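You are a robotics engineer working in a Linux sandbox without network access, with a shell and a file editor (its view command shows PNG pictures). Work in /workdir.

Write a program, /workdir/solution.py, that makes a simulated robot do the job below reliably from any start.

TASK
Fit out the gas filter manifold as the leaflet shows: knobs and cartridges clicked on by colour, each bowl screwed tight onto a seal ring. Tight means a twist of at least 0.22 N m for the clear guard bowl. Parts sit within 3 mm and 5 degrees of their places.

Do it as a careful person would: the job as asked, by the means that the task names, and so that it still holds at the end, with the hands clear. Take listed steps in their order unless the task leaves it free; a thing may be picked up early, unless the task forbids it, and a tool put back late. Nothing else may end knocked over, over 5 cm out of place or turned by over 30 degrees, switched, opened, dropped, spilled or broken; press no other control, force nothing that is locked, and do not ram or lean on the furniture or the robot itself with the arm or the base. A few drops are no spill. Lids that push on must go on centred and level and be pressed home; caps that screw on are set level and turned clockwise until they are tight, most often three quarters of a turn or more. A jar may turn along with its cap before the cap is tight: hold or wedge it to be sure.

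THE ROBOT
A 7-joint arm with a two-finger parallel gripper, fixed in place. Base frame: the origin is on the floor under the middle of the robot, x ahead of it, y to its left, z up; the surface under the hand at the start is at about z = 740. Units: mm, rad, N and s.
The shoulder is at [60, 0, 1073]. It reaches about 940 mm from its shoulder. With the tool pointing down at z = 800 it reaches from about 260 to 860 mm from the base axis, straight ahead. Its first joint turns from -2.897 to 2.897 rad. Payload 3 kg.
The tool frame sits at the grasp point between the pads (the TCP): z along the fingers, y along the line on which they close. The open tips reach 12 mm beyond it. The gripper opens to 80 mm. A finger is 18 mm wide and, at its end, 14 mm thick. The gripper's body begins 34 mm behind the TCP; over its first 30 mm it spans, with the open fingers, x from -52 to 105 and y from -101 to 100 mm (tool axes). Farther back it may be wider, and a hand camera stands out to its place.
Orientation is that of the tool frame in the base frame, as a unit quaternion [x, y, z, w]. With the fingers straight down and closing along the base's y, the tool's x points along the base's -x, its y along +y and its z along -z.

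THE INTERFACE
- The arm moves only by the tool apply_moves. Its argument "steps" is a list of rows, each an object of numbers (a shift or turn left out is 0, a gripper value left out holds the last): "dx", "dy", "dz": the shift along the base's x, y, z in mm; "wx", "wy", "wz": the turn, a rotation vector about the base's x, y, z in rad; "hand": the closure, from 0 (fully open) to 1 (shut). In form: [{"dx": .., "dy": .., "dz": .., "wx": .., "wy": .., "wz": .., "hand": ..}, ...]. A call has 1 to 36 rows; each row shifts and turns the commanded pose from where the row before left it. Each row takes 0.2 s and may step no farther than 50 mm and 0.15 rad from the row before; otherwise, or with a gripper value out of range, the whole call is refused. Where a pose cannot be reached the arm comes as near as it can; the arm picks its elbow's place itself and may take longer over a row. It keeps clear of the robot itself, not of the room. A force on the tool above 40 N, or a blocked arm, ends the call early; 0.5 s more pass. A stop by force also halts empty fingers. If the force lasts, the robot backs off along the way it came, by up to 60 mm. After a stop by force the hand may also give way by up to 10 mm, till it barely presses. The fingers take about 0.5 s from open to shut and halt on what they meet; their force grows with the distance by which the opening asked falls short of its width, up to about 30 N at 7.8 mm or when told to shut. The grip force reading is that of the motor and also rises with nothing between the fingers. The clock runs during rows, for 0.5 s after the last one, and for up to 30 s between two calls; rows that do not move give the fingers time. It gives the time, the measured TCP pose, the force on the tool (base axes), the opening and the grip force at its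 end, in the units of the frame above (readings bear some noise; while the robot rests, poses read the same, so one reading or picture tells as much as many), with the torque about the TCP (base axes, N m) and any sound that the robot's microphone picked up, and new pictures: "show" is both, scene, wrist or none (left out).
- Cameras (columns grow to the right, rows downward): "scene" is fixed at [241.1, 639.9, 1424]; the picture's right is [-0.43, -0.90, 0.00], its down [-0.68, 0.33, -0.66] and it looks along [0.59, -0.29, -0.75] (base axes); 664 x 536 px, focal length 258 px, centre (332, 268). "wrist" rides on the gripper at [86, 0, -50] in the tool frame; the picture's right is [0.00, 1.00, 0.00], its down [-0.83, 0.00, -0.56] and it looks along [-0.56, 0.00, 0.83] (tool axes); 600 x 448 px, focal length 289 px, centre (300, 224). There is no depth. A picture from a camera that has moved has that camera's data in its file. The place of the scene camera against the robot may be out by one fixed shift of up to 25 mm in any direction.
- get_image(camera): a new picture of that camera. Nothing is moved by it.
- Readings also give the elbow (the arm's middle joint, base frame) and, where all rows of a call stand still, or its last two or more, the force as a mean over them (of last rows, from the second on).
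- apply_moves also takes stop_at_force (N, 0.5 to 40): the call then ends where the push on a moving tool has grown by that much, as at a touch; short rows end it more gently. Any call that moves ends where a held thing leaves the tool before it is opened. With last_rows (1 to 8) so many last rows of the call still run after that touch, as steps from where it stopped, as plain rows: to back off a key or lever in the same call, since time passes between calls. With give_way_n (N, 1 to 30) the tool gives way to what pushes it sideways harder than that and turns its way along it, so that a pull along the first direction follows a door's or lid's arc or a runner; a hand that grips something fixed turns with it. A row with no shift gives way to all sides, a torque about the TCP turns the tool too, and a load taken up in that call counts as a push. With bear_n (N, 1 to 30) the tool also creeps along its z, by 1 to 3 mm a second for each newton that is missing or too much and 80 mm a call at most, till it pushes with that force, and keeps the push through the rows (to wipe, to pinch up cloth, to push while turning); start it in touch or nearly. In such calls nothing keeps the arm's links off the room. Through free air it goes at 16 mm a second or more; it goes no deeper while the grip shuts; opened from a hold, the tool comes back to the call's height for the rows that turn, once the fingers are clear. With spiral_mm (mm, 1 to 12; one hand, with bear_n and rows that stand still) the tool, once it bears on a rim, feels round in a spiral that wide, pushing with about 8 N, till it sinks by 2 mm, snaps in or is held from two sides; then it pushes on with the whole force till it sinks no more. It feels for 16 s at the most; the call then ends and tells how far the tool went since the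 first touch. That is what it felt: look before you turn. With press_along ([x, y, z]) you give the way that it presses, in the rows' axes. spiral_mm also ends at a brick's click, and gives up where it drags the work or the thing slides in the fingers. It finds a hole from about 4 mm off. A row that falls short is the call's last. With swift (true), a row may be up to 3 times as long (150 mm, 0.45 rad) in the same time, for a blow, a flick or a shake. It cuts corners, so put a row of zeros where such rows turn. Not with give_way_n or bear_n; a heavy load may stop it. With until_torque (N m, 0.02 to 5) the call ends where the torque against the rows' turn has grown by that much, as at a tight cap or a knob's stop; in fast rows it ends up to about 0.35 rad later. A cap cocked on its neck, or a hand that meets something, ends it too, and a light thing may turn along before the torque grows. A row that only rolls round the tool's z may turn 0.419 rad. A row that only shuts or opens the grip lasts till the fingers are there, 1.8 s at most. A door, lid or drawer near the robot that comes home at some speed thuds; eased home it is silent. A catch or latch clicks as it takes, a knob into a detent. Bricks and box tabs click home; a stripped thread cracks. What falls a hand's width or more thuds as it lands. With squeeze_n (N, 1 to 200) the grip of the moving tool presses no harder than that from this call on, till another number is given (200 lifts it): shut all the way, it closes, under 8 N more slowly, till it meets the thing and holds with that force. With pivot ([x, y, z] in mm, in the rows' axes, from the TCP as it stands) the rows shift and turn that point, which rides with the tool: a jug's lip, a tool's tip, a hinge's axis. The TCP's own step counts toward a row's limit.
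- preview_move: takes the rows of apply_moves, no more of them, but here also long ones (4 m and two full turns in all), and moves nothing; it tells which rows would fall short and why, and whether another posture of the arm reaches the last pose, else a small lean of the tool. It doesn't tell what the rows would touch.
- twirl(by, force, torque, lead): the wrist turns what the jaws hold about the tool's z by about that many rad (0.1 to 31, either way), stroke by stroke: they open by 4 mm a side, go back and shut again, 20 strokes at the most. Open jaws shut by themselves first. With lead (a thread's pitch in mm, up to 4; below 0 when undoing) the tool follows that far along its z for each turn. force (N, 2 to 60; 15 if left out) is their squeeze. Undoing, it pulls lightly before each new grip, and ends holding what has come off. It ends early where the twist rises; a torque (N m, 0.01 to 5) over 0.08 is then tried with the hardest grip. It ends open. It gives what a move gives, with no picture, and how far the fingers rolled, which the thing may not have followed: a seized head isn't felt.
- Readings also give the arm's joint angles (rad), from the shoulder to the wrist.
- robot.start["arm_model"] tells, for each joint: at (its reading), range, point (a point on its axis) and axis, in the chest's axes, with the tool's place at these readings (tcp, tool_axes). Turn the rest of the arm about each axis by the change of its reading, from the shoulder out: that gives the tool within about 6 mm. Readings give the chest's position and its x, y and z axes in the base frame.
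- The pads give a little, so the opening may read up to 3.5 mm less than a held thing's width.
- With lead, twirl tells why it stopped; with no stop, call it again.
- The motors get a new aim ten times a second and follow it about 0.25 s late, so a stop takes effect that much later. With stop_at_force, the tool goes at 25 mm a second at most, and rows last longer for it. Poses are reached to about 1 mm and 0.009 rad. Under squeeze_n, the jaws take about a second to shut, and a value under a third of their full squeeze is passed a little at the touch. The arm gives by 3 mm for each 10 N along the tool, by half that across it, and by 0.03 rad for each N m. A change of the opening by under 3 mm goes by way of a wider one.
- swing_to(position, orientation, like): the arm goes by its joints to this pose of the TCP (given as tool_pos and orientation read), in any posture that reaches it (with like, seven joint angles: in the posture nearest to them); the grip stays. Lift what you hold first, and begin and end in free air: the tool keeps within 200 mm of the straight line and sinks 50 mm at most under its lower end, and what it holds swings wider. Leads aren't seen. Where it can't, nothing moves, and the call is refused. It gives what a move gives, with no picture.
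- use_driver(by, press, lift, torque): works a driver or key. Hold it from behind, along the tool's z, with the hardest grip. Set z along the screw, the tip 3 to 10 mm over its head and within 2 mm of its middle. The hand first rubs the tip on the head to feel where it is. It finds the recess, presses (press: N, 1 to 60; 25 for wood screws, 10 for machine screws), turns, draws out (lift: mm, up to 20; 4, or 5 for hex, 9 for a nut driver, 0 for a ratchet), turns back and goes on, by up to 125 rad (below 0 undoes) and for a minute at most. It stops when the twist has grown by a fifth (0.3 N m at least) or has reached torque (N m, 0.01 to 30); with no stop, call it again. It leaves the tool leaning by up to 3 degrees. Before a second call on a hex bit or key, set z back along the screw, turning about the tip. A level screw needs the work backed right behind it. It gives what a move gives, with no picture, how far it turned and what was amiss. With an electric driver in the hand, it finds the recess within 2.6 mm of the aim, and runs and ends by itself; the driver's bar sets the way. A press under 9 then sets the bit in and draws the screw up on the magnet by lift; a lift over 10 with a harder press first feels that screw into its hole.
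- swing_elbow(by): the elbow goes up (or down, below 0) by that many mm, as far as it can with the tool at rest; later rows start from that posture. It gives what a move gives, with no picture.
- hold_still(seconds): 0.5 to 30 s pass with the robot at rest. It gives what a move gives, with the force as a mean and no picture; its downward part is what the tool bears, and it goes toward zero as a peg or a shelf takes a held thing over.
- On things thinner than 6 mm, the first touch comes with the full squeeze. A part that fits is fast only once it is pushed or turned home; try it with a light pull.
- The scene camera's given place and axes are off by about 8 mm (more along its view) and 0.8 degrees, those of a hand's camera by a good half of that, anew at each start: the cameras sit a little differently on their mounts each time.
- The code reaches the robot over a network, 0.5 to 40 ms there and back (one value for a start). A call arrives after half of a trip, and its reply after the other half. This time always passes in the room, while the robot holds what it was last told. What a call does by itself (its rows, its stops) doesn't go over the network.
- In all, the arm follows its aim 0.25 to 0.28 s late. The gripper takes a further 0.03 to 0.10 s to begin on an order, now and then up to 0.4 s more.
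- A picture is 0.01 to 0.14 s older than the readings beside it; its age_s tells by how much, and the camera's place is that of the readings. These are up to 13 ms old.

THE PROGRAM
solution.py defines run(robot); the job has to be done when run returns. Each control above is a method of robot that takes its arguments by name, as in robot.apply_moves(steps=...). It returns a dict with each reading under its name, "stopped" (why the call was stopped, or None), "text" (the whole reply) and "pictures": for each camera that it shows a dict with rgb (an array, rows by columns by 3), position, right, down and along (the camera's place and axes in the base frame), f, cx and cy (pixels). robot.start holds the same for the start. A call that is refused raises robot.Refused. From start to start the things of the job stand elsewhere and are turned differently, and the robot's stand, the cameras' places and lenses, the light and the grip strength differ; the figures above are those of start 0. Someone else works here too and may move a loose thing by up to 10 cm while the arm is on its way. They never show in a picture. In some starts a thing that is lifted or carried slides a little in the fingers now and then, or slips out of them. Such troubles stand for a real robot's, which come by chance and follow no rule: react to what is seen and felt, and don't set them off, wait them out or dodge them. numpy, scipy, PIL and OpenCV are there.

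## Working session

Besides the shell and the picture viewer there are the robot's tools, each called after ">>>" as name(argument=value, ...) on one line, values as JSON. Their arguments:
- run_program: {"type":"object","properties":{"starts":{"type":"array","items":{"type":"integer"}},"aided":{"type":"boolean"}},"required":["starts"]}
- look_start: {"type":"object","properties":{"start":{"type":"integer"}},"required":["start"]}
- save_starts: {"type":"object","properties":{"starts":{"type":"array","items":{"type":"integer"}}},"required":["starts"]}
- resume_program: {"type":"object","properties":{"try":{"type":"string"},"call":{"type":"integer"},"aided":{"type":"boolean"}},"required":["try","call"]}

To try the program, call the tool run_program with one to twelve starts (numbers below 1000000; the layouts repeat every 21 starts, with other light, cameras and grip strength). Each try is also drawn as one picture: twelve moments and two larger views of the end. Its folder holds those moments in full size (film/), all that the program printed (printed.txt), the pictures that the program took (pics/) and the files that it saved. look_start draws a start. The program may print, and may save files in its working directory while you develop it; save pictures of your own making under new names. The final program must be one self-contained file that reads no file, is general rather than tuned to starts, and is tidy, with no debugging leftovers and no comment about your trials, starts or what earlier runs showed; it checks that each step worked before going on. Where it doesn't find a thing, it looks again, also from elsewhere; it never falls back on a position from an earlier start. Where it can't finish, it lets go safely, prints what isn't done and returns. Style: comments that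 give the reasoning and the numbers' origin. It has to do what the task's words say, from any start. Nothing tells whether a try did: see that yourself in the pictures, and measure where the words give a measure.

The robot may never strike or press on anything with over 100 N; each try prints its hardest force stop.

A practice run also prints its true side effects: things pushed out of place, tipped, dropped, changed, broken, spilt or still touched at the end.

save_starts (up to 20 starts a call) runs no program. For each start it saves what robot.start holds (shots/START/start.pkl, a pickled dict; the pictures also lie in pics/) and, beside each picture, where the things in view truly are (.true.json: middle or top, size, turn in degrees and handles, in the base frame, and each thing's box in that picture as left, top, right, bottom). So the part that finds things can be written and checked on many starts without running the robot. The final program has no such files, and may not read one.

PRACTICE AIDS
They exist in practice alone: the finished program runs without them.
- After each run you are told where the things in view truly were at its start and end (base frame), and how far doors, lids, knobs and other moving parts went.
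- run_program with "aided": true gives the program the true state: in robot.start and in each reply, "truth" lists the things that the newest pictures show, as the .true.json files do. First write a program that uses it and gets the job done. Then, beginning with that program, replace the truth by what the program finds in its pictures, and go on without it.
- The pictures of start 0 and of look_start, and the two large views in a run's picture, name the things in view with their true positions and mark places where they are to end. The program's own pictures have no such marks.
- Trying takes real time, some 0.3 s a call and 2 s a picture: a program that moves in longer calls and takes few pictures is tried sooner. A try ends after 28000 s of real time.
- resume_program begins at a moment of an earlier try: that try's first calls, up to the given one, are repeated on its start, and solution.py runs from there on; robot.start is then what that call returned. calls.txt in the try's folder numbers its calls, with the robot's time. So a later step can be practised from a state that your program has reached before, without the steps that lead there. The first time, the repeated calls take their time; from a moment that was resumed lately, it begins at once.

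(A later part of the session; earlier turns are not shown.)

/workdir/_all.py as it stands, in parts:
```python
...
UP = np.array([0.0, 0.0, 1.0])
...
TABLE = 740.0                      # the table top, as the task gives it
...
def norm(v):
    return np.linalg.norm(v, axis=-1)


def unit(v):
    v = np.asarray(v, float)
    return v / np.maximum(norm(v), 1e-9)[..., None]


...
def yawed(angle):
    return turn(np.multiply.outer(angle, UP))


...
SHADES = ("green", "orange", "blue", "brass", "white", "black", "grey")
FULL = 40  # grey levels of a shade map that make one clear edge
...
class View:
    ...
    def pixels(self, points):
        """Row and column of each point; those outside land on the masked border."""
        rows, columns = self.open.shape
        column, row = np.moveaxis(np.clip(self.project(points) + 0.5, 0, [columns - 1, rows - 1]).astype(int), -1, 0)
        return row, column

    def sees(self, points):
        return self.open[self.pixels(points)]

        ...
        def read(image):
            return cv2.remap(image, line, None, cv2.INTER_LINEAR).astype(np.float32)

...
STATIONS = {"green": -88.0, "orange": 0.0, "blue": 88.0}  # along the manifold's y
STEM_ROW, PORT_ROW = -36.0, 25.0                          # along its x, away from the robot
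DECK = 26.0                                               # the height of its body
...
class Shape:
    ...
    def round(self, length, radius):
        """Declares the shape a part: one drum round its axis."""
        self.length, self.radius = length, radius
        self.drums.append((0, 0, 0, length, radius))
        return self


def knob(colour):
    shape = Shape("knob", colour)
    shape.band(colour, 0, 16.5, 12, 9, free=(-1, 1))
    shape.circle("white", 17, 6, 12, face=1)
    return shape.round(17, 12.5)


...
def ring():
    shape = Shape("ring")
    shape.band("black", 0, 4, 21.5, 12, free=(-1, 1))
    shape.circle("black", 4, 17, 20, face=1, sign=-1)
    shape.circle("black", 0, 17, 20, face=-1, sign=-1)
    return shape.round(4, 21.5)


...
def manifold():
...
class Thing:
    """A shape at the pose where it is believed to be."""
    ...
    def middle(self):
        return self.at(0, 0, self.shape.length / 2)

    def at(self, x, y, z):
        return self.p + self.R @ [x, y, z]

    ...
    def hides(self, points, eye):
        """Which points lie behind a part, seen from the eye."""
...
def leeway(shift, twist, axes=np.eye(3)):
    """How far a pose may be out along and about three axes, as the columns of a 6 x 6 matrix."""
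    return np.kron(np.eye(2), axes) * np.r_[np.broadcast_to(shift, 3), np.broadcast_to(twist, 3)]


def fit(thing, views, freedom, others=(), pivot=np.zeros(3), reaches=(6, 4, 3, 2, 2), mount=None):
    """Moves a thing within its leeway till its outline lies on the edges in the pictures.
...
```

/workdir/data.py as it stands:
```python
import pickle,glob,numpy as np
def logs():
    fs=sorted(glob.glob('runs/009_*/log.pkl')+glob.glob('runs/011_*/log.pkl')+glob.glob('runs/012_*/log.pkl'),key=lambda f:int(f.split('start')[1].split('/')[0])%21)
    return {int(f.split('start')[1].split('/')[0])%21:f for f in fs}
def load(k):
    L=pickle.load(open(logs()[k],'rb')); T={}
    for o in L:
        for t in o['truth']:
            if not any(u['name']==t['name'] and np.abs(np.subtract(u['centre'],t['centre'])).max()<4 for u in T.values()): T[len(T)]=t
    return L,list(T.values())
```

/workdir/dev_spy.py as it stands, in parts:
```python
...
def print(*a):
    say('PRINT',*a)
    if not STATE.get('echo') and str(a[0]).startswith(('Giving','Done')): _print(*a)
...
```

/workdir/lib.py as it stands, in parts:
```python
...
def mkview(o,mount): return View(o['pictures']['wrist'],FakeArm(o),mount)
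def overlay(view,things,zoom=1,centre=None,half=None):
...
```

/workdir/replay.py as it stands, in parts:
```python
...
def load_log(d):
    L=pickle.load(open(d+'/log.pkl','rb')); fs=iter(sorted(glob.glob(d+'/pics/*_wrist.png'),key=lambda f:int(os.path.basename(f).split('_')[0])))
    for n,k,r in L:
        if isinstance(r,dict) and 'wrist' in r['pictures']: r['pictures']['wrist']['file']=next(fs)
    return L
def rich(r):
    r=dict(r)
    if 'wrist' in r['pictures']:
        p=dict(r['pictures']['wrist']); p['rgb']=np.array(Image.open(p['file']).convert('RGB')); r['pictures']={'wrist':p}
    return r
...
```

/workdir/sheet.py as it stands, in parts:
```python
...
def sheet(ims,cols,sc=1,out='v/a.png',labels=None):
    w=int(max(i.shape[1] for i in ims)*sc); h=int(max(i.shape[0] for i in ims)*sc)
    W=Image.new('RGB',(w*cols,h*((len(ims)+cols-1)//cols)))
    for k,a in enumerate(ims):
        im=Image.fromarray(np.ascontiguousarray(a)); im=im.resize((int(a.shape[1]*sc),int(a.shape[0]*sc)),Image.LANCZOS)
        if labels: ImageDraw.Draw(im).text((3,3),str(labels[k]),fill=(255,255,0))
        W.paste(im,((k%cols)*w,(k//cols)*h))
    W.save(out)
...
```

>>> run_program(starts=[43,44,46,48,49,53,54,55,57,59,60,62], aided=true)

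```text
start 43: the program ran to its end; ended at 1221 s after 755 calls; force stops 0; side effects: none; picture: runs/019_start43/film.png
truly, at the start (base frame, mm): black seal ring middle [470.0, 592.0, 760.0], turned -93.0 degrees; black seal ring middle [466.0, 518.0, 760.0], turned -93.0 degrees; black seal ring middle [462.0, 444.0, 760.0], turned -93.0 degrees; blue valve knob middle [482.0, -100.0, 758.0], turned -90.0 degrees; blue oil cartridge middle [528.0, -75.0, 797.0], turned 35.0 degrees; clear guard bowl middle [545.0, 571.0, 809.0], turned 23.0 degrees; orange valve knob middle [478.0, 4.0, 758.0], turned 25.0 degrees; orange water cartridge middle [528.0, -246.0, 787.0], turned 114.0 degrees; clear guard bowl middle [635.0, 466.0, 799.0], turned 5.0 degrees; green valve knob middle [440.0, -156.0, 758.0], turned -173.0 degrees; green oxygen cartridge middle [665.0, -58.0, 787.0], turned -44.0 degrees; clear guard bowl middle [545.0, 440.0, 809.0], turned -93.0 degrees; filter manifold middle [560.0, 210.0, 764.0], turned -90.0 degrees; bowl board middle [504.0, 516.0, 751.0], turned -93.0 degrees
truly, at the end (base frame, mm): black seal ring middle [585.0, 298.0, 768.0], turned -107.0 degrees; black seal ring middle [585.0, 210.0, 768.0], turned 147.0 degrees; black seal ring middle [585.0, 122.0, 768.0], turned 134.0 degrees; blue valve knob middle [524.0, 298.0, 781.0], turned -30.0 degrees; blue oil cartridge middle [528.0, -75.0, 797.0], turned 35.0 degrees; clear guard bowl middle [545.0, 571.0, 809.0], turned 23.0 degrees; orange valve knob middle [524.0, 210.0, 781.0], turned 69.0 degrees; orange water cartridge middle [528.0, -246.0, 787.0], turned 114.0 degrees; clear guard bowl middle [635.0, 466.0, 799.0], turned 5.0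 degrees; green valve knob middle [524.0, 122.0, 781.0], turned -159.0 degrees; green oxygen cartridge middle [665.0, -58.0, 787.0], turned -44.0 degrees; clear guard bowl middle [545.0, 440.0, 809.0], turned -93.0 degrees; filter manifold middle [560.0, 210.0, 764.0], turned -90.0 degrees; cartridge board middle [520.0, -100.0, 749.0], turned -90.0 degrees; gas filter leaflet middle [910.0, 14.0, 873.0], turned -79.0 degrees; bowl board middle [504.0, 516.0, 751.0], turned -93.0 degrees
Giving up: the tries at the rings are used up.

start 44: the program ran to its end; ended at 1600 s after 1030 calls; force stops 0; side effects: none; picture: runs/019_start44/film.png
truly, at the start (base frame, mm): black seal ring middle [482.0, 544.0, 760.0], turned -90.0 degrees; black seal ring middle [482.0, 470.0, 760.0], turned -90.0 degrees; black seal ring middle [482.0, 396.0, 760.0], turned -90.0 degrees; blue valve knob middle [441.0, -143.0, 758.0], turned 92.0 degrees; blue oil cartridge middle [644.0, -194.0, 787.0], turned -87.0 degrees; clear guard bowl middle [631.0, 533.0, 799.0], turned 157.0 degrees; orange valve knob middle [433.0, -88.0, 758.0], turned -143.0 degrees; orange water cartridge middle [635.0, -240.0, 787.0], turned -116.0 degrees; clear guard bowl middle [655.0, 434.0, 799.0], turned -24.0 degrees; green valve knob middle [504.0, -320.0, 748.0], turned 167.0 degrees; green oxygen cartridge middle [641.0, -85.0, 787.0], turned -102.0 degrees; clear guard bowl middle [566.0, 396.0, 809.0], turned -90.0 degrees; cartridge board middle [465.0, -141.0, 749.0], turned -98.0 degrees; filter manifold middle [560.0, 160.0, 764.0], turned -90.0 degrees; gas filter leaflet middle [855.0, -77.0, 873.0], turned -88.0 degrees
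truly, at the end (base frame, mm): black seal ring middle [583.0, 248.0, 768.0], turned -164.0 degrees; black seal ring middle [583.0, 161.0, 768.0], turned 0.0 degrees; black seal ring middle [584.0, 72.0, 768.0], turned 136.0 degrees; blue valve knob middle [522.0, 248.0, 781.0], turned 122.0 degrees; clear guard bowl middle [631.0, 533.0, 799.0], turned 157.0 degrees; orange valve knob middle [522.0, 160.0, 781.0], turned -83.0 degrees; orange water cartridge middle [635.0, -240.0, 787.0], turned -116.0 degrees; clear guard bowl middle [655.0, 434.0, 799.0], turned -24.0 degrees; green valve knob middle [523.0, 72.0, 781.0], turned -148.0 degrees; green oxygen cartridge middle [641.0, -85.0, 787.0], turned -102.0 degrees; clear guard bowl middle [566.0, 396.0, 809.0], turned -90.0 degrees; filter manifold middle [558.0, 160.0, 764.0], turned -89.0 degrees; cartridge board middle [465.0, -141.0, 749.0], turned -98.0 degrees; gas filter leaflet middle [855.0, -77.0, 873.0], turned -88.0 degrees; bowl board middle [520.0, 470.0, 751.0], turned -90.0 degrees
Giving up: the tries at the rings are used up.

start 46: the program ran to its end; ended at 1190 s after 722 calls; force stops 0; side effects: none; picture: runs/019_start46/film.png
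truly, at the start (base frame, mm): black seal ring middle [756.0, 28.0, 760.0], turned -130.0 degrees; black seal ring middle [708.0, -28.0, 760.0], turned -130.0 degrees; black seal ring middle [660.0, -85.0, 760.0], turned -130.0 degrees; blue valve knob middle [279.0, -499.0, 758.0], turned -119.0 degrees; blue oil cartridge middle [404.0, -611.0, 753.0], turned 46.0 degrees; clear guard bowl middle [924.0, -99.0, 762.0], turned 47.0 degrees; orange valve knob middle [281.0, -410.0, 758.0], turned 131.0 degrees; orange water cartridge middle [227.0, -629.0, 787.0], turned -10.0 degrees; clear guard bowl middle [772.0, -104.0, 809.0], turned -158.0 degrees; green valve knob middle [148.0, -508.0, 748.0], turned 148.0 degrees; green oxygen cartridge middle [354.0, -482.0, 797.0], turned 153.0 degrees; clear guard bowl middle [709.0, -156.0, 809.0], turned 140.0 degrees; filter manifold middle [544.0, -318.0, 764.0], turned -135.0 degrees; cartridge board middle [297.0, -509.0, 749.0], turned -135.0 degrees
truly, at the end (base frame, mm): black seal ring middle [623.0, -273.0, 768.0], turned -70.0 degrees; black seal ring middle [562.0, -335.0, 768.0], turned 36.0 degrees; black seal ring middle [499.0, -398.0, 768.0], turned 58.0 degrees; blue valve knob middle [581.0, -230.0, 781.0], turned -14.0 degrees; blue oil cartridge middle [404.0, -611.0, 753.0], turned 46.0 degrees; clear guard bowl middle [924.0, -99.0, 762.0], turned 47.0 degrees; orange valve knob middle [518.0, -293.0, 781.0], turned -169.0 degrees; orange water cartridge middle [227.0, -629.0, 787.0], turned -10.0 degrees; clear guard bowl middle [772.0, -104.0, 809.0], turned -158.0 degrees; green valve knob middle [456.0, -355.0, 781.0], turned 133.0 degrees; green oxygen cartridge middle [354.0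, -482.0, 797.0], turned 153.0 degrees; clear guard bowl middle [709.0, -156.0, 809.0], turned 140.0 degrees; filter manifold middle [544.0, -318.0, 764.0], turned -135.0 degrees; cartridge board middle [297.0, -509.0, 749.0], turned -135.0 degrees; gas filter leaflet middle [608.0, -711.0, 873.0], turned -124.0 degrees; bowl board middle [737.0, -53.0, 751.0], turned -130.0 degrees
truly, parts that move: white sample mailer right front ear turns from 90 (shut) to 0 (open) degrees: -0 at the start, -0 to -0 on the way, -0 at the end; white sample mailer left front ear turns from 90 (shut) to 0 (open) degrees: -0 at the start, -0 to -0 on the way, -0 at the end; white sample mailer front wall turns from 90 (shut) to 0 (open) degrees: 0 at the start, 0 to 0 on the way, 0 at the end
Giving up: the tries at the rings are used up.

start 48: the program ran to its end; ended at 1293 s after 529 calls; force stops 0; side effects: none; picture: runs/019_start48/film.png
truly, at the start (base frame, mm): black seal ring middle [516.0, 646.0, 760.0], turned -86.0 degrees; black seal ring middle [521.0, 572.0, 760.0], turned -86.0 degrees; black seal ring middle [526.0, 498.0, 760.0], turned -86.0 degrees; blue valve knob middle [532.0, -50.0, 758.0], turned -90.0 degrees; blue oil cartridge middle [610.0, -32.0, 797.0], turned -59.0 degrees; clear guard bowl middle [689.0, 607.0, 799.0], turned 149.0 degrees; orange valve knob middle [465.0, 28.0, 752.0], turned -89.0 degrees; orange water cartridge middle [600.0, -220.0, 787.0], turned -59.0 degrees; clear guard bowl middle [604.0, 577.0, 809.0], turned -86.0 degrees; green valve knob middle [564.0, -118.0, 758.0], turned 83.0 degrees; green oxygen cartridge middle [682.0, -2.0, 787.0], turned 43.0 degrees; clear guard bowl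 middle [683.0, 476.0, 799.0], turned -131.0 degrees; bowl board middle [558.0, 574.0, 751.0], turned -86.0 degrees; filter manifold middle [610.0, 260.0, 764.0], turned -90.0 degrees
truly, at the end (base frame, mm): black seal ring middle [516.0, 646.0, 760.0], turned -86.0 degrees; black seal ring middle [521.0, 572.0, 760.0], turned -86.0 degrees; black seal ring middle [491.0, -254.0, 742.0], turned -161.0 degrees; blue valve knob middle [574.0, 348.0, 781.0], turned 75.0 degrees; blue oil cartridge middle [610.0, -32.0, 797.0], turned -59.0 degrees; clear guard bowl middle [689.0, 607.0, 799.0], turned 149.0 degrees; orange valve knob middle [459.0, 370.0, 749.0], turned 111.0 degrees; orange water cartridge middle [600.0, -220.0, 787.0], turned -59.0 degrees; clear guard bowl middle [604.0, 577.0, 809.0], turned -86.0 degrees; green valve knob middle [574.0, 172.0, 781.0], turned 173.0 degrees; green oxygen cartridge middle [682.0, -2.0, 787.0], turned 43.0 degrees; clear guard bowl middle [683.0, 476.0, 799.0], turned -131.0 degrees; filter manifold middle [610.0, 260.0, 764.0], turned -90.0 degrees; bowl board middle [558.0, 574.0, 751.0], turned -86.0 degrees
Giving up: the tries at the knobs are used up.

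start 49: the program ran to its end; ended at 2018 s after 1275 calls; force stops 0; side effects: none; picture: runs/019_start49/film.png
truly, at the start (base frame, mm): black seal ring middle [527.0, 577.0, 760.0], turned -94.0 degrees; black seal ring middle [523.0, 503.0, 760.0], turned -94.0 degrees; black seal ring middle [518.0, 429.0, 760.0], turned -94.0 degrees; blue valve knob middle [446.0, -91.0, 748.0], turned 105.0 degrees; blue oil cartridge middle [603.0, -73.0, 797.0], turned 134.0 degrees; clear guard bowl middle [697.0, 638.0, 799.0], turned -115.0 degrees; orange valve knob middle [476.0, -25.0, 754.0], turned -162.0 degrees; orange water cartridge middle [616.0, -206.0, 797.0], turned -33.0 degrees; clear guard bowl middle [694.0, 568.0, 799.0], turned 99.0 degrees; green valve knob middle [462.0, -202.0, 748.0], turned 67.0 degrees; green oxygen cartridge middle [603.0, 3.0, 797.0], turned -66.0 degrees; clear guard bowl middle [671.0, 436.0, 799.0], turned -174.0 degrees; cartridge board middle [570.0, -100.0, 749.0], turned -90.0 degrees
truly, at the end (base frame, mm): black seal ring middle [635.0, 122.0, 768.0], turned -122.0 degrees; black seal ring middle [635.0, 209.0, 768.0], turned -42.0 degrees; black seal ring middle [458.0, 300.0, 742.0], turned -60.0 degrees; blue valve knob middle [574.0, 298.0, 781.0], turned 150.0 degrees; blue oil cartridge middle [603.0, -73.0, 797.0], turned 134.0 degrees; clear guard bowl middle [697.0, 638.0, 799.0], turned -115.0 degrees; orange valve knob middle [574.0, 210.0, 781.0], turned -90.0 degrees; orange water cartridge middle [616.0, -206.0, 797.0], turned -33.0 degrees; clear guard bowl middle [694.0, 568.0, 799.0], turned 99.0 degrees; green valve knob middle [573.0, 122.0, 781.0], turned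 127.0 degrees; green oxygen cartridge middle [603.0, 3.0, 797.0], turned -66.0 degrees; clear guard bowl middle [671.0, 436.0, 799.0], turned -174.0 degrees; cartridge board middle [570.0, -100.0, 749.0], turned -90.0 degrees
Giving up: the tries at the rings are used up.

start 53: the program ran to its end; ended at 1694 s after 1062 calls; force stops 1, the hardest at 40 N; side effects: none; picture: runs/019_start53/film.png
truly, at the start (base frame, mm): black seal ring middle [527.0, 462.0, 760.0], turned -91.0 degrees; black seal ring middle [526.0, 388.0, 760.0], turned -91.0 degrees; blue valve knob middle [467.0, -140.0, 752.0], turned -95.0 degrees; blue oil cartridge middle [580.0, -161.0, 797.0], turned 25.0 degrees; clear guard bowl middle [604.0, 641.0, 762.0], turned -178.0 degrees; orange valve knob middle [553.0, -84.0, 758.0], turned -122.0 degrees; orange water cartridge middle [585.0, -281.0, 787.0], turned -87.0 degrees; clear guard bowl middle [621.0, 437.0, 809.0], turned -7.0 degrees; green valve knob middle [483.0, -284.0, 748.0], turned -162.0 degrees; green oxygen cartridge middle [683.0, -84.0, 787.0], turned 143.0 degrees; clear guard bowl middle [711.0, 404.0, 799.0], turned -60.0 degrees; filter manifold middle [610.0, 160.0, 764.0], turned -90.0 degrees; cartridge board middle [570.0, -150.0, 749.0], turned -90.0 degrees
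truly, at the end (base frame, mm): blue valve knob middle [572.0, 248.0, 781.0], turned 93.0 degrees; blue oil cartridge middle [580.0, -161.0, 797.0], turned 25.0 degrees; clear guard bowl middle [604.0, 641.0, 762.0], turned -178.0 degrees; orange valve knob middle [571.0, 160.0, 781.0], turned -153.0 degrees; orange water cartridge middle [585.0, -281.0, 787.0], turned -87.0 degrees; clear guard bowl middle [621.0, 437.0, 809.0], turned -7.0 degrees; green oxygen cartridge middle [683.0, -84.0, 787.0], turned 143.0 degrees; clear guard bowl middle [711.0, 404.0, 799.0], turned -60.0 degrees; cartridge board middle [570.0, -150.0, 749.0], turned -90.0 degrees
Giving up: the tries at the rings are used up.

start 54: the program ran to its end; ended at 1745 s after 1164 calls; force stops 0; side effects: none; picture: runs/019_start54/film.png
truly, at the start (base frame, mm): blue valve knob middle [498.0, 302.0, 758.0], turned -97.0 degrees; blue oil cartridge middle [560.0, 339.0, 797.0], turned 22.0 degrees; clear guard bowl middle [95.0, 827.0, 809.0], turned 88.0 degrees; orange valve knob middle [433.0, 316.0, 758.0], turned -37.0 degrees; orange water cartridge middle [683.0, 246.0, 787.0], turned 129.0 degrees; clear guard bowl middle [188.0, 839.0, 762.0], turned -43.0 degrees; green valve knob middle [593.0, 234.0, 758.0], turned 35.0 degrees; green oxygen cartridge middle [461.0, 365.0, 797.0], turned -51.0 degrees; clear guard bowl middle [224.0, 740.0, 799.0], turned 120.0 degrees; cartridge board middle [515.0, 302.0, 749.0], turned -37.0 degrees; filter manifold middle [318.0, 544.0, 764.0], turned -45.0 degrees; gas filter leaflet middle [667.0, 612.0, 873.0], turned -55.0 degrees
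truly, at the end (base frame, mm): black seal ring middle [79.0, 490.0, 742.0], turned -95.0 degrees; blue valve knob middle [230.0, 581.0, 781.0], turned -157.0 degrees; blue oil cartridge middle [560.0, 339.0, 797.0], turned 22.0 degrees; clear guard bowl middle [95.0, 827.0, 809.0], turned 89.0 degrees; orange water cartridge middle [683.0, 246.0, 787.0], turned 129.0 degrees; clear guard bowl middle [188.0, 839.0, 762.0], turned -43.0 degrees; green oxygen cartridge middle [461.0, 365.0, 797.0], turned -51.0 degrees; clear guard bowl middle [224.0, 740.0, 799.0], turned 120.0 degrees
truly, parts that move: white sample mailer right front ear turns from 90 (shut) to 0 (open) degrees: -0 at the start, -0 to -0 on the way, -0 at the end; white sample mailer front wall turns from 90 (shut) to 0 (open) degrees: 0 at the start, 0 to 0 on the way, 0 at the end; white sample mailer left front ear turns from 90 (shut) to 0 (open) degrees: -0 at the start, -0 to -0 on the way, -0 at the end
Giving up: the tries at the rings are used up.

start 55: the program ran to its end; ended at 2128 s after 1274 calls; force stops 2, the hardest at 40 N; side effects: none; picture: runs/019_start55/film.png
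truly, at the start (base frame, mm): black seal ring middle [493.0, 659.0, 760.0], turned -98.0 degrees; black seal ring middle [483.0, 586.0, 760.0], turned -98.0 degrees; black seal ring middle [473.0, 512.0, 760.0], turned -98.0 degrees; blue valve knob middle [483.0, -23.0, 758.0], turned 111.0 degrees; blue oil cartridge middle [586.0, -23.0, 797.0], turned 134.0 degrees; clear guard bowl middle [533.0, 718.0, 799.0], turned -167.0 degrees; orange valve knob middle [391.0, 36.0, 748.0], turned 98.0 degrees; orange water cartridge middle [608.0, -216.0, 753.0], turned -176.0 degrees; clear guard bowl middle [626.0, 558.0, 799.0], turned 107.0 degrees; green valve knob middle [530.0, -169.0, 753.0], turned 173.0 degrees; green oxygen cartridge middle [534.0, 55.0, 797.0], turned 77.0 degrees; clear guard bowl middle [541.0, 513.0, 809.0], turned 12.0 degrees; filter manifold middle [560.0, 260.0, 764.0], turned -90.0 degrees; cartridge board middle [522.0, -48.0, 749.0], turned -87.0 degrees
truly, at the end (base frame, mm): black seal ring middle [585.0, 261.0, 768.0], turned -141.0 degrees; black seal ring middle [408.0, 357.0, 742.0], turned -180.0 degrees; blue valve knob middle [524.0, 348.0, 781.0], turned 140.0 degrees; blue oil cartridge middle [586.0, -23.0, 797.0], turned 134.0 degrees; clear guard bowl middle [533.0, 718.0, 799.0], turned -167.0 degrees; orange valve knob middle [524.0, 260.0, 781.0], turned 144.0 degrees; orange water cartridge middle [608.0, -216.0, 753.0], turned -176.0 degrees; clear guard bowl middle [626.0, 558.0, 799.0], turned 107.0 degrees; green valve knob middle [524.0, 172.0, 781.0], turned 136.0 degrees; green oxygen cartridge middle [534.0, 55.0, 797.0], turned 77.0 degrees; clear guard bowl middle [541.0, 513.0, 809.0], turned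 12.0 degrees; filter manifold middle [560.0, 260.0, 764.0], turned -90.0 degrees; bowl board middle [520.0, 581.0, 751.0], turned -98.0 degrees; cartridge board middle [522.0, -48.0, 749.0], turned -87.0 degrees
Giving up: the tries at the rings are used up.

start 57: the program ran to its end; ended at 1678 s after 1034 calls; force stops 0; side effects: none; picture: runs/019_start57/film.png
truly, at the start (base frame, mm): black seal ring middle [75.0, 715.0, 760.0], turned -44.0 degrees; black seal ring middle [128.0, 663.0, 760.0], turned -44.0 degrees; black seal ring middle [180.0, 611.0, 760.0], turned -44.0 degrees; blue valve knob middle [548.0, 194.0, 754.0], turned -27.0 degrees; blue oil cartridge middle [660.0, 273.0, 797.0], turned -128.0 degrees; clear guard bowl middle [153.0, 857.0, 799.0], turned 162.0 degrees; orange valve knob middle [493.0, 221.0, 752.0], turned -37.0 degrees; orange water cartridge middle [760.0, 183.0, 787.0], turned 64.0 degrees; clear guard bowl middle [265.0, 806.0, 761.0], turned 129.0 degrees; green valve knob middle [663.0, 161.0, 758.0], turned 59.0 degrees; green oxygen cartridge middle [543.0, 335.0, 797.0], turned 46.0 degrees; clear guard bowl middle [254.0, 642.0, 809.0], turned 121.0 degrees; cartridge board middle [615.0, 262.0, 749.0], turned -45.0 degrees
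truly, at the end (base frame, mm): black seal ring middle [440.0, 526.0, 768.0], turned -180.0 degrees; black seal ring middle [378.0, 587.0, 768.0], turned -55.0 degrees; black seal ring middle [311.0, 408.0, 742.0], turned -13.0 degrees; blue valve knob middle [335.0, 544.0, 781.0], turned 20.0 degrees; blue oil cartridge middle [660.0, 273.0, 797.0], turned -128.0 degrees; clear guard bowl middle [153.0, 857.0, 799.0], turned 162.0 degrees; orange valve knob middle [398.0, 482.0, 781.0], turned 130.0 degrees; orange water cartridge middle [760.0, 183.0, 787.0], turned 64.0 degrees; clear guard bowl middle [265.0, 806.0, 761.0], turned 129.0 degrees; green valve knob middle [460.0, 420.0, 781.0], turned 104.0 degrees; green oxygen cartridge middle [543.0, 335.0, 797.0], turned 46.0 degrees; clear guard bowl middle [254.0, 642.0, 809.0], turned 121.0 degrees; filter manifold middle [423.0, 507.0, 764.0], turned -45.0 degrees; bowl board middle [154.0, 690.0, 751.0], turned -44.0 degrees; cartridge board middle [615.0, 262.0, 749.0], turned -45.0 degrees
Giving up: the tries at the rings are used up.

start 59: the program ran to its end; ended at 2141 s after 1396 calls; force stops 0; side effects: none; picture: runs/019_start59/film.png
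truly, at the start (base frame, mm): black seal ring middle [60.0, 691.0, 760.0], turned -43.0 degrees; black seal ring middle [113.0, 640.0, 760.0], turned -43.0 degrees; black seal ring middle [167.0, 590.0, 760.0], turned -43.0 degrees; blue valve knob middle [489.0, 157.0, 748.0], turned -34.0 degrees; blue oil cartridge middle [675.0, 258.0, 797.0], turned 169.0 degrees; clear guard bowl middle [66.0, 784.0, 799.0], turned -77.0 degrees; orange valve knob middle [448.0, 211.0, 748.0], turned 127.0 degrees; orange water cartridge middle [685.0, 186.0, 797.0], turned -154.0 degrees; clear guard bowl middle [214.0, 826.0, 761.0], turned 140.0 degrees; green valve knob middle [661.0, 81.0, 748.0], turned -70.0 degrees; green oxygen cartridge middle [578.0, 286.0, 797.0], turned 143.0 degrees; clear guard bowl middle [259.0, 744.0, 799.0], turned 56.0 degrees; bowl board middle [139.0, 668.0, 751.0], turned -43.0 degrees; filter manifold middle [389.0, 474.0, 764.0], turned -45.0 degrees
truly, at the end (base frame, mm): black seal ring middle [468.0, 428.0, 768.0], turned 170.0 degrees; black seal ring middle [203.0, 445.0, 742.0], turned -75.0 degrees; black seal ring middle [275.0, 432.0, 742.0], turned 30.0 degrees; blue valve knob middle [301.0, 510.0, 781.0], turned -5.0 degrees; blue oil cartridge middle [675.0, 258.0, 797.0], turned 169.0 degrees; clear guard bowl middle [66.0, 784.0, 799.0], turned -77.0 degrees; orange valve knob middle [363.0, 448.0, 781.0], turned 141.0 degrees; orange water cartridge middle [685.0, 186.0, 797.0], turned -154.0 degrees; clear guard bowl middle [214.0, 826.0, 761.0], turned 140.0 degrees; green valve knob middle [425.0, 385.0, 781.0], turned 34.0 degrees; green oxygen cartridge middle [578.0, 286.0, 797.0], turned 143.0 degrees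; clear guard bowl middle [259.0, 744.0, 799.0], turned 56.0 degrees; filter manifold middle [388.0, 473.0, 764.0], turned -45.0 degrees; bowl board middle [139.0, 668.0, 751.0], turned -43.0 degrees; cartridge board middle [590.0, 229.0, 749.0], turned -44.0 degrees
Giving up: the tries at the rings are used up.

start 60: the program ran to its end; ended at 2114 s after 1402 calls; force stops 2, the hardest at 40 N; side effects: none; picture: runs/019_start60/film.png
truly, at the start (base frame, mm): black seal ring middle [482.0, 644.0, 760.0], turned -90.0 degrees; black seal ring middle [482.0, 570.0, 760.0], turned -90.0 degrees; black seal ring middle [482.0, 496.0, 760.0], turned -90.0 degrees; blue valve knob middle [453.0, -42.0, 758.0], turned -80.0 degrees; blue oil cartridge middle [536.0, -28.0, 797.0], turned -80.0 degrees; clear guard bowl middle [651.0, 692.0, 799.0], turned -128.0 degrees; orange valve knob middle [439.0, 2.0, 758.0], turned 155.0 degrees; orange water cartridge middle [659.0, -72.0, 787.0], turned 144.0 degrees; clear guard bowl middle [632.0, 617.0, 799.0], turned 58.0 degrees; green valve knob middle [544.0, -190.0, 748.0], turned 106.0 degrees; green oxygen cartridge middle [659.0, -14.0, 787.0], turned -5.0 degrees; clear guard bowl middle [658.0, 489.0, 799.0], turned 94.0 degrees; cartridge board middle [491.0, -35.0, 749.0], turned -80.0 degrees
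truly, at the end (base frame, mm): black seal ring middle [584.0, 173.0, 768.0], turned -164.0 degrees; black seal ring middle [584.0, 261.0, 768.0], turned -134.0 degrees; black seal ring middle [583.0, 349.0, 768.0], turned -108.0 degrees; blue valve knob middle [522.0, 348.0, 781.0], turned 70.0 degrees; blue oil cartridge middle [536.0, -28.0, 797.0], turned -80.0 degrees; clear guard bowl middle [651.0, 692.0, 799.0], turned -128.0 degrees; orange valve knob middle [523.0, 260.0, 781.0], turned -130.0 degrees; orange water cartridge middle [659.0, -72.0, 787.0], turned 144.0 degrees; clear guard bowl middle [632.0, 617.0, 799.0], turned 58.0 degrees; green valve knob middle [524.0, 172.0, 781.0], turned 155.0 degrees; green oxygen cartridge middle [659.0, -14.0, 787.0], turned -5.0 degrees; clear guard bowl middle [658.0, 489.0, 799.0], turned 94.0 degrees; cartridge board middle [491.0, -35.0, 749.0], turned -80.0 degrees; gas filter leaflet middle [891.0, 24.0, 873.0], turned -84.0 degrees; filter manifold middle [559.0, 261.0, 764.0], turned -90.0 degrees
Giving up: the tries at the rings are used up.

start 62: the program ran to its end; ended at 979 s after 576 calls; force stops 0; side effects: none; picture: runs/019_start62/film.png
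truly, at the start (base frame, mm): black seal ring middle [503.0, 605.0, 760.0], turned -79.0 degrees; black seal ring middle [518.0, 533.0, 760.0], turned -79.0 degrees; black seal ring middle [532.0, 460.0, 760.0], turned -79.0 degrees; blue valve knob middle [593.0, -77.0, 758.0], turned 66.0 degrees; blue oil cartridge middle [686.0, -71.0, 787.0], turned 149.0 degrees; clear guard bowl middle [708.0, 615.0, 799.0], turned -44.0 degrees; orange valve knob middle [552.0, -30.0, 758.0], turned 56.0 degrees; orange water cartridge middle [692.0, -140.0, 787.0], turned -166.0 degrees; clear guard bowl middle [588.0, 527.0, 809.0], turned 162.0 degrees; green valve knob middle [583.0, -242.0, 748.0], turned 109.0 degrees; green oxygen cartridge middle [669.0, -4.0, 787.0], turned -6.0 degrees; clear guard bowl middle [712.0, 398.0, 799.0], turned -178.0 degrees; cartridge board middle [566.0, -96.0, 749.0], turned -92.0 degrees
truly, at the end (base frame, mm): black seal ring middle [634.0, 123.0, 768.0], turned 151.0 degrees; black seal ring middle [634.0, 211.0, 768.0], turned -122.0 degrees; black seal ring middle [522.0, 306.0, 742.0], turned 75.0 degrees; blue valve knob middle [572.0, 298.0, 781.0], turned 111.0 degrees; blue oil cartridge middle [686.0, -71.0, 787.0], turned 149.0 degrees; clear guard bowl middle [708.0, 615.0, 799.0], turned -44.0 degrees; orange valve knob middle [573.0, 210.0, 781.0], turned 82.0 degrees; orange water cartridge middle [692.0, -140.0, 787.0], turned -166.0 degrees; clear guard bowl middle [588.0, 527.0, 809.0], turned 162.0 degrees; green valve knob middle [573.0, 122.0, 781.0], turned -161.0 degrees; green oxygen cartridge middle [669.0, -4.0, 787.0], turned -6.0 degrees; clear guard bowl middle [712.0, 398.0, 799.0], turned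 -178.0 degrees; filter manifold middle [609.0, 211.0, 764.0], turned -90.0 degrees; bowl board middle [555.0, 540.0, 751.0], turned -79.0 degrees; cartridge board middle [566.0, -96.0, 749.0], turned -92.0 degrees; gas filter leaflet middle [867.0, -2.0, 873.0], turned -101.0 degrees
Giving up: the tries at the rings are used up.
```

```bash
cd /workdir; for s in 43 46 62; do echo == $s; grep "INSPECT\|HANG" runs/019_start$s/notes.txt | cut -c1-130 | head -13; done
```

```text
== 43
[ 138    239] INSPECT knob 4 home 0.65 short 0.34 err [-0.7, 0.7, -0.5] tilt 0.00 / 0
[ 138    239] INSPECT knob 4 home 0.60 short 0.29 err [0.2, 0.7, -0.5] tilt 0.00 / 0
[ 138    239] INSPECT knob 4 home 0.65 short 0.32 err [1.1, 0.7, -0.5] tilt 0.00 / 0
[ 164    282] HANG
[ 232    402] INSPECT ring 4 home 0.55 short 0.63 err [1.0, 0.1, 0.0] tilt 0.00 / 0
[ 232    402] INSPECT ring 4 home 0.33 short 0.79 err [-3.7, -0.9, -8.0] tilt 0.00 / 21
[ 232    402] INSPECT ring 4 home 0.55 short 0.63 err [0.2, 0.1, 0.0] tilt 0.00 / 0
== 46
[ 137    244] INSPECT knob 4 home 0.64 short 0.36 err [0.7, 1.0, -0.5] tilt 0.00 / 0
[ 137    244] INSPECT knob 4 home 0.60 short 0.29 err [-0.0, 0.1, -0.5] tilt 0.00 / 0
[ 137    244] INSPECT knob 4 home 0.66 short 0.33 err [0.3, 0.2, -0.5] tilt 0.00 / 0
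[ 167    294] HANG
[ 241    422] INSPECT ring 4 home 0.68 short 1.00 err [0.8, -2.2, -8.0] tilt 0.00 / 21
[ 241    422] INSPECT ring 4 home 0.62 short 0.63 err [0.1, 1.0, 0.0] tilt 0.00 / 0
[ 241    422] INSPECT ring 4 home 0.61 short 0.72 err [0.4, 0.2, 0.0] tilt 0.00 / 0
== 62
[ 136    240] INSPECT knob 4 home 0.65 short 0.37 err [-0.9, 0.6, -0.5] tilt 0.00 / 0
[ 136    240] INSPECT knob 4 home 0.62 short 0.32 err [0.6, 0.6, -0.5] tilt 0.00 / 0
[ 136    240] INSPECT knob 4 home 0.66 short 0.32 err [1.0, 0.6, -0.5] tilt 0.00 / 0
[ 160    280] HANG
[ 238    415] INSPECT ring 4 home 0.42 short 0.74 err [-1.9, 2.3, -7.0] tilt 0.00 / 22
[ 238    415] INSPECT ring 4 home 0.58 short 0.65 err [0.9, 0.3, 0.0] tilt 0.00 / 0
[ 238    415] INSPECT ring 4 home 0.58 short 0.58 err [-0.5, 0.3, 0.0] tilt 0.00 / 0
```

```bash
cd /workdir && grep -v "like\|held\|manifold moved" runs/019_start48/notes.txt | cut -c1-150 | head -48; cat runs/019_start*/notes.txt | grep PRINT | cut -c14- | sed 's/green \|blue \|orange //' | cut -c1-110 | sort | uniq -c | sort -rn
```

```text
[  15     20] swing
[  20     24] calibration shares [97.0, 95.0, 91.0, 99.0, 97.0]
[  34     40] swing
[  48     57] SURVEY 12 mount [0.7, 0.4, 2.4] [2.2, 9.1, -7.5] ['orange knob:88', 'ring:5']
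[  48     57] PICK blue knob [-78.0, -310.0, 18.0] slant -15 [-3.1, 0.0, 18.1] R474 out0.1 sd0.2 roll-2.0
[  52     94] swing
[  61    109]  gripped w 23.50 grip [-3.0, 0.0, 17.2]
[  61    109] GOAL seat [-36.0, 88.0, 40.0] 0
[  69    125]   insert miss [-0.1, -0.3, -0.0]
[  70    130] heard snap
[  70    130] stop apply_moves stopped in row 22: the force on the tool changed by as much as was ask [-0.4, -0.3, 0.7] z 789.50
[  70    130]   above 0.10 tips 3.10
[  72    133] SEATED blue knob
[  72    133] PICK green knob [-46.0, -378.0, 18.0] slant 0 [0.0, 0.0, 18.5] R517 out0.0 sd0.0 roll-1.1
[  82    153]  gripped w 23.70 grip [0.2, 0.0, 19.7]
[  82    153] GOAL seat [-36.0, -88.0, 40.0] 0
[  93    170]   insert miss [-0.3, -0.2, -0.5]
[  94    174] heard snap
[  94    174] stop apply_moves stopped in row 20: the force on the tool changed by as much as was ask [1.3, 0.5, -1.3] z 791.70
[  94    174]   above -0.00 tips 7.33
[  96    177] SEATED green knob
[  96    177] HUNT [-146.0, -232.0, 13.0] ['orange knob']
[ 106    190]  found orange knob [-144.0, -232.0, 13.0] False err [0.9, 0.2, 0.7] tilt 86.30 / 90 missing 0
[ 106    190] PICK orange knob [-144.0, -232.0, 13.0] slant -60 [-7.4, 0.0, 13.3] R411 out-0.5 sd0.0 roll3.1
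[ 117    216]  gripped w 23.40 grip [-7.5, -0.0, 13.6]
[ 117    216] GOAL stand [-150.0, 110.0, 12.0] 17
[ 124    233] stop apply_moves stopped in row 13: the force on the tool changed by as much as was ask [-0.6, -0.7, 0.7] z 760.10
[ 126    236] PICK orange knob [-150.0, 110.0, 8.0] slant 0 [0.0, 0.0, 15.0] R545 out0.0 sd0.0 roll0.0
[ 137    257]  gripped w 23.80 grip [0.4, -0.0, 15.0]
[ 137    257] GOAL seat [-36.0, -0.0, 40.0] 0
[ 144    267]   insert miss [0.0, -0.0, 0.9]
[ 145    270] stop apply_moves stopped in row 13: the force on the tool changed by as much as was ask [-0.1, 0.1, 2.3] z 796.80
[ 145    270]   above 9.80 tips 12.44
[ 145    270] FEEL
[ 147    289] stop apply_moves stopped in row 5: the force on the tool changed by as much as was aske [0.3, -0.4, 2.3] z 796.90
[ 147    289]   above 9.90 tips 12.54
[ 148    290] PRINT Trying again: the orange knob did not go onto its seat.
[ 148    290] GOAL seat [-36.0, 0.0, 40.0] 0
[ 160    302]   insert miss [-0.1, -0.4, -0.4]
[ 161    305] stop apply_moves stopped in row 10: the force on the tool changed by as much as was ask [-0.3, -0.8, 0.9] z 796.80
[ 161    305]   above 9.80 tips 12.32
[ 161    305] FEEL
[ 163    323] stop apply_moves stopped in row 5: the force on the tool changed by as much as was aske [0.5, -1.1, 0.7] z 796.70
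[ 163    323]   above 9.70 tips 12.34
[ 164    325] PRINT Trying again: the orange knob did not go onto its seat.
[ 164    325] GOAL stand [-150.0, 110.0, 8.0] 0
[ 172    340] stop apply_moves stopped in row 14: the force on the tool changed by as much as was ask [0.0, -0.6, 1.1] z 754.90
[ 174    342] HUNT [-151.0, 110.0, 8.0] ['orange knob']
     72  PRINT The ring does not sit right.
     59  PRINT Trying again: a ring is not to be found.
     44  PRINT Trying again: the ring is not in the fingers.
     36  PRINT Not done: the cartridge at the station.
     36  PRINT Not done: the bowl at the station.
     24  PRINT Not done: the ring at the station.
     18  PRINT Trying again: the ring did not go onto its seat.
     16  PRINT Trying again: no ring can be gripped.
     15  PRINT Trying again: no knob can be gripped.
     11  PRINT Giving up: the tries at the rings are used up.
      8  PRINT Trying again: the ring is caught.
      2  PRINT Trying again: the knob did not go onto its seat.
      1  PRINT Trying again: the ring was not where it had been.
      1  PRINT Trying again: the knob was not where it had been.
      1  PRINT Trying again: the arm was stopped on its way (stopped in row 13: the held thing left the tool; the comm
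      1  PRINT One view is left out: the arm cannot get there (it found no way there; nothing moved).
      1  PRINT Not done: the knob at the station.
      1  PRINT Giving up: the tries at the knobs are used up.
```

```bash
cd /workdir && cat > insp.py <<'EOF'
# dev: the picture groups of each inspection in a run, with the manifold fitted to them
from lib import *
from replay import rich,load_log
import re
def groups(d,kind,most=3):
    notes=open(d+'/notes.txt').read().splitlines(); L=load_log(d)
    m=re.search(r'mount (\[.*?\]) (\[.*?\])',next(l for l in notes if 'SURVEY' in l)); mount=np.r_[eval(m[1]),np.array(eval(m[2]))/1000]
    pics=[(i,r) for i,(_,k,r) in enumerate(L) if isinstance(r,dict) and 'wrist' in r['pictures']]
    for n,c in sorted({(int(l[1:5]),int(l.split('INSPECT')[1].split()[1])) for l in notes if 'INSPECT '+kind in l})[:most]:
        g=[r for i,r in pics if i<=n][-c:]; V=[mkview(rich(r),mount) for r in g]
        T=list({t['name']+str(np.round(np.array(t['centre'])/8)):t for r in g for t in r['truth']}.values())
        t=next(t for t in T if t['name']=='filter manifold')
        M=Thing(manifold(),np.r_[t['centre'][:2],TABLE],yawed(np.radians(t['turn']+90)))
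        K=[Thing(knob(c),M.at(STEM_ROW,y,DECK+6),M.R) for c,y in STATIONS.items()]
        fit(M,V,leeway([3,3,0],[0,0,.02]),K,reaches=(3,2,2,2))
        yield n,V,M,T
if __name__=='__main__':
    ims=[];lab=[]
    for s in sys.argv[1:]:
        n,V,M,T=next(groups('runs/019_start'+s,'ring'))
        for y in (-88,0,88):
            q=Thing(ring(),M.at(25,y,DECK),M.R)
            for v in V: ims.append(overlay(v,[q],3,q.middle,42)); lab.append((s,y))
    sheet(ims,4,1,labels=lab)
EOF
python3 -c "
import pickle
L=pickle.load(open('runs/019_start43/log.pkl','rb')); print([t for t in L[0][2]['truth'] if 'manifold' in t['name']])"; python3 insp.py 43
```

```text
[{'name': 'filter manifold', 'centre': [560.0, 210.0, 764.0], 'size': [310.0, 115.0, 48.0], 'yaw': -90.0, 'tilt': 0, 'foot_top_z': [740.0, 788.0]}]Traceback (most recent call last):
  File "/workdir/insp.py", line 20, in <module>
    n,V,M,T=next(groups('runs/019_start'+s,'ring'))
            ~~~~^^^^^^^^^^^^^^^^^^^^^^^^^^^^^^^^^^^
  File "/workdir/insp.py", line 13, in groups
    M=Thing(manifold(),np.r_[t['centre'][:2],TABLE],yawed(np.radians(t['turn']+90)))
                                                                     ~^^^^^^^^
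KeyError: 'turn'
```

View /workdir/v/a.png

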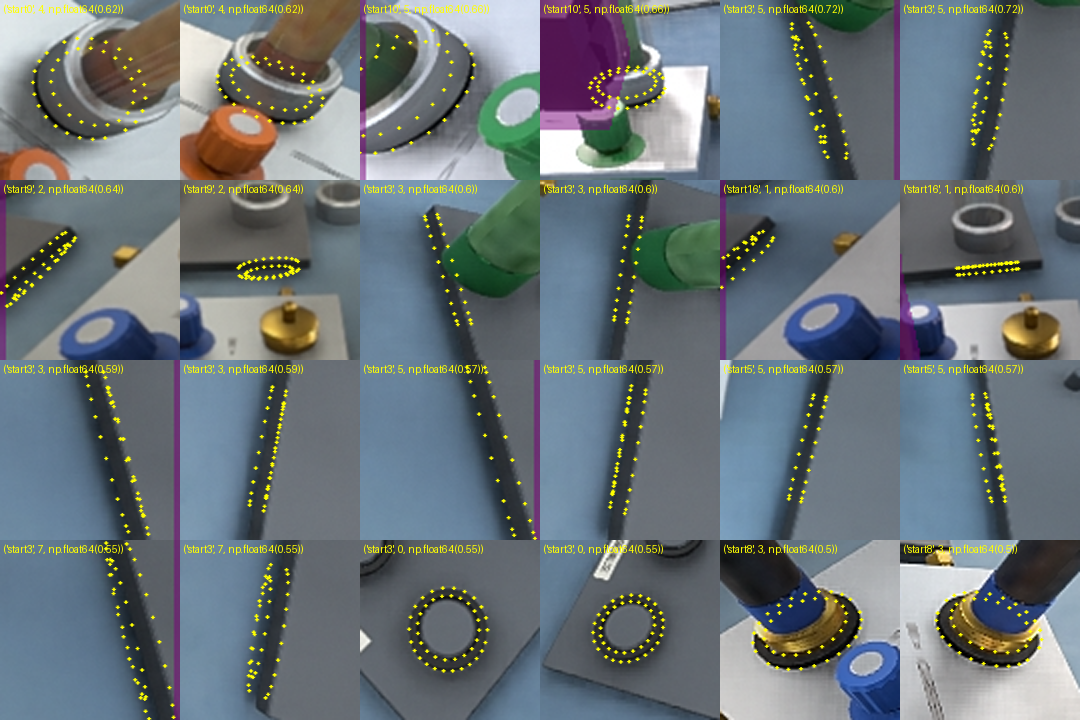

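```bash
cd /workdir && sed -i "s/t\['turn'\]/t['yaw']/" insp.py && python3 insp.py 43
```

```text
(no output)
```

View /workdir/v/a.png

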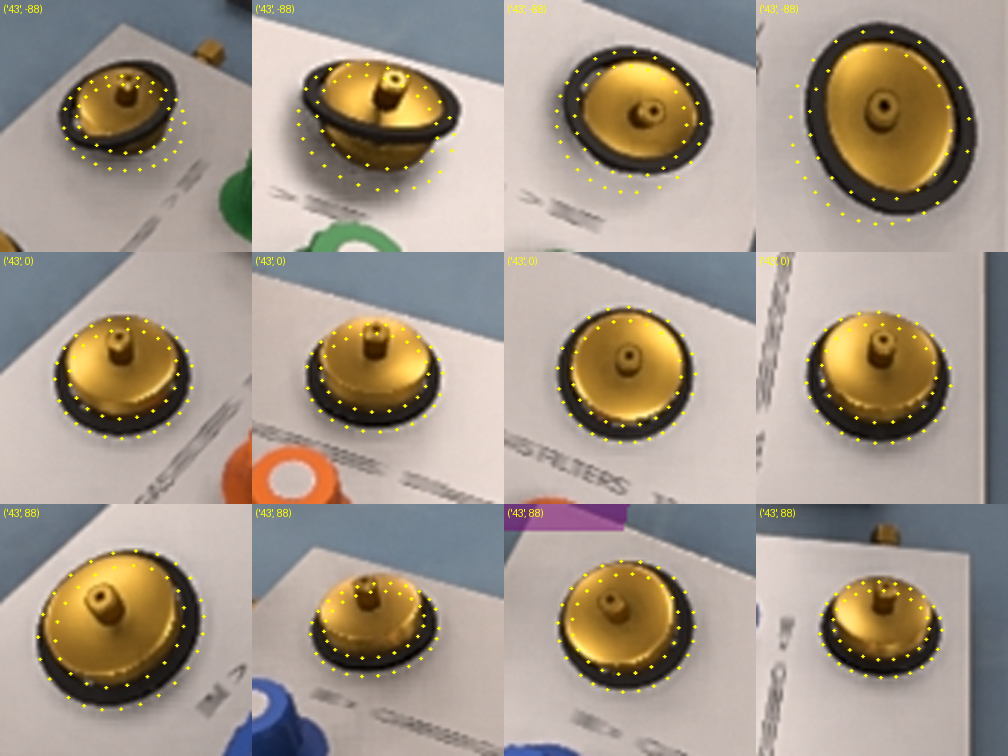

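```bash
cd /workdir && cat > t_insp.py <<'EOF'
from insp import *
out=[]
for s in sys.argv[1:]:
  for n,V,M,T in groups('runs/019_start'+s,'ring',4):
    K=[Thing(knob(c),M.at(STEM_ROW,y,DECK+6),M.R) for c,y in STATIONS.items()]
    for y in (-88,0,88):
        q=Thing(ring(),M.at(25,y,DECK),M.R)
        t=min((t for t in T if t['name'].endswith('ring')),key=lambda t:norm(q.middle-t['centre']))
        sides=yawed(np.arange(24)*np.pi/12)[:,0]; pts=q.p+19.3*sides+2.5*UP; b=[]
        for v in V:
            ok=v.sees(pts)&(sides@unit((v.eye-q.p)*[1,1,0])>0.25)
            for k in K: ok&=~k.hides(pts,v.eye)
            b.append(v.maps[SHADES.index('black')][v.pixels(pts)][ok]/FULL)
        b=np.concatenate(b)
        out.append((s,n,y,t['tilt'],round(t['centre'][2]-q.middle[2]),len(b),(b>2).mean().round(2),(b>2.6).mean().round(2),np.median(b).round(1)))
pickle.dump(out,open(f'v/insp{sys.argv[1]}.pkl','wb'))
EOF
export OMP_NUM_THREADS=1 OPENBLAS_NUM_THREADS=1
python3 t_insp.py 43 44 46 49 53 54 & python3 t_insp.py 55 57 59 60 62; wait; python3 -c "
import pickle
O=pickle.load(open('v/insp43.pkl','rb'))+pickle.load(open('v/insp55.pkl','rb'))
f=lambda o:' '.join(map(str,o))
S=[o for o in O if o[3]<3 and abs(o[4])<2]; H=[o for o in O if o not in S]
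print(len(S),'seated, lowest'); [print(f(o)) for o in sorted(S,key=lambda o:o[7])[:6]]
print(len(H),'other, highest'); [print(f(o)) for o in sorted(H,key=lambda o:-o[7])]"
```

```text
69 seated, lowest
59 232 0 0 0 40 1.0 0.98 4.3
59 232 88 0 0 40 1.0 0.98 4.4
59 413 88 0 0 40 1.0 0.98 4.3
59 887 0 0 0 40 1.0 0.98 4.2
59 887 88 0 0 40 1.0 0.98 4.3
43 232 0 0 0 40 1.0 1.0 4.5
9 other, highest
55 278 -88 17 6 41 0.98 0.95 4.0
46 241 -88 21 8 40 0.88 0.85 3.8
62 238 -88 22 7 40 0.4 0.3 1.4
43 232 -88 21 8 41 0.49 0.29 2.0
49 278 -88 21 7 41 0.41 0.29 1.8
54 264 -88 21 7 41 0.41 0.29 1.6
57 314 -88 18 6 41 0.34 0.22 1.6
60 229 -88 21 7 40 0.35 0.22 1.7
59 232 -88 19 7 40 0.25 0.15 1.5
```

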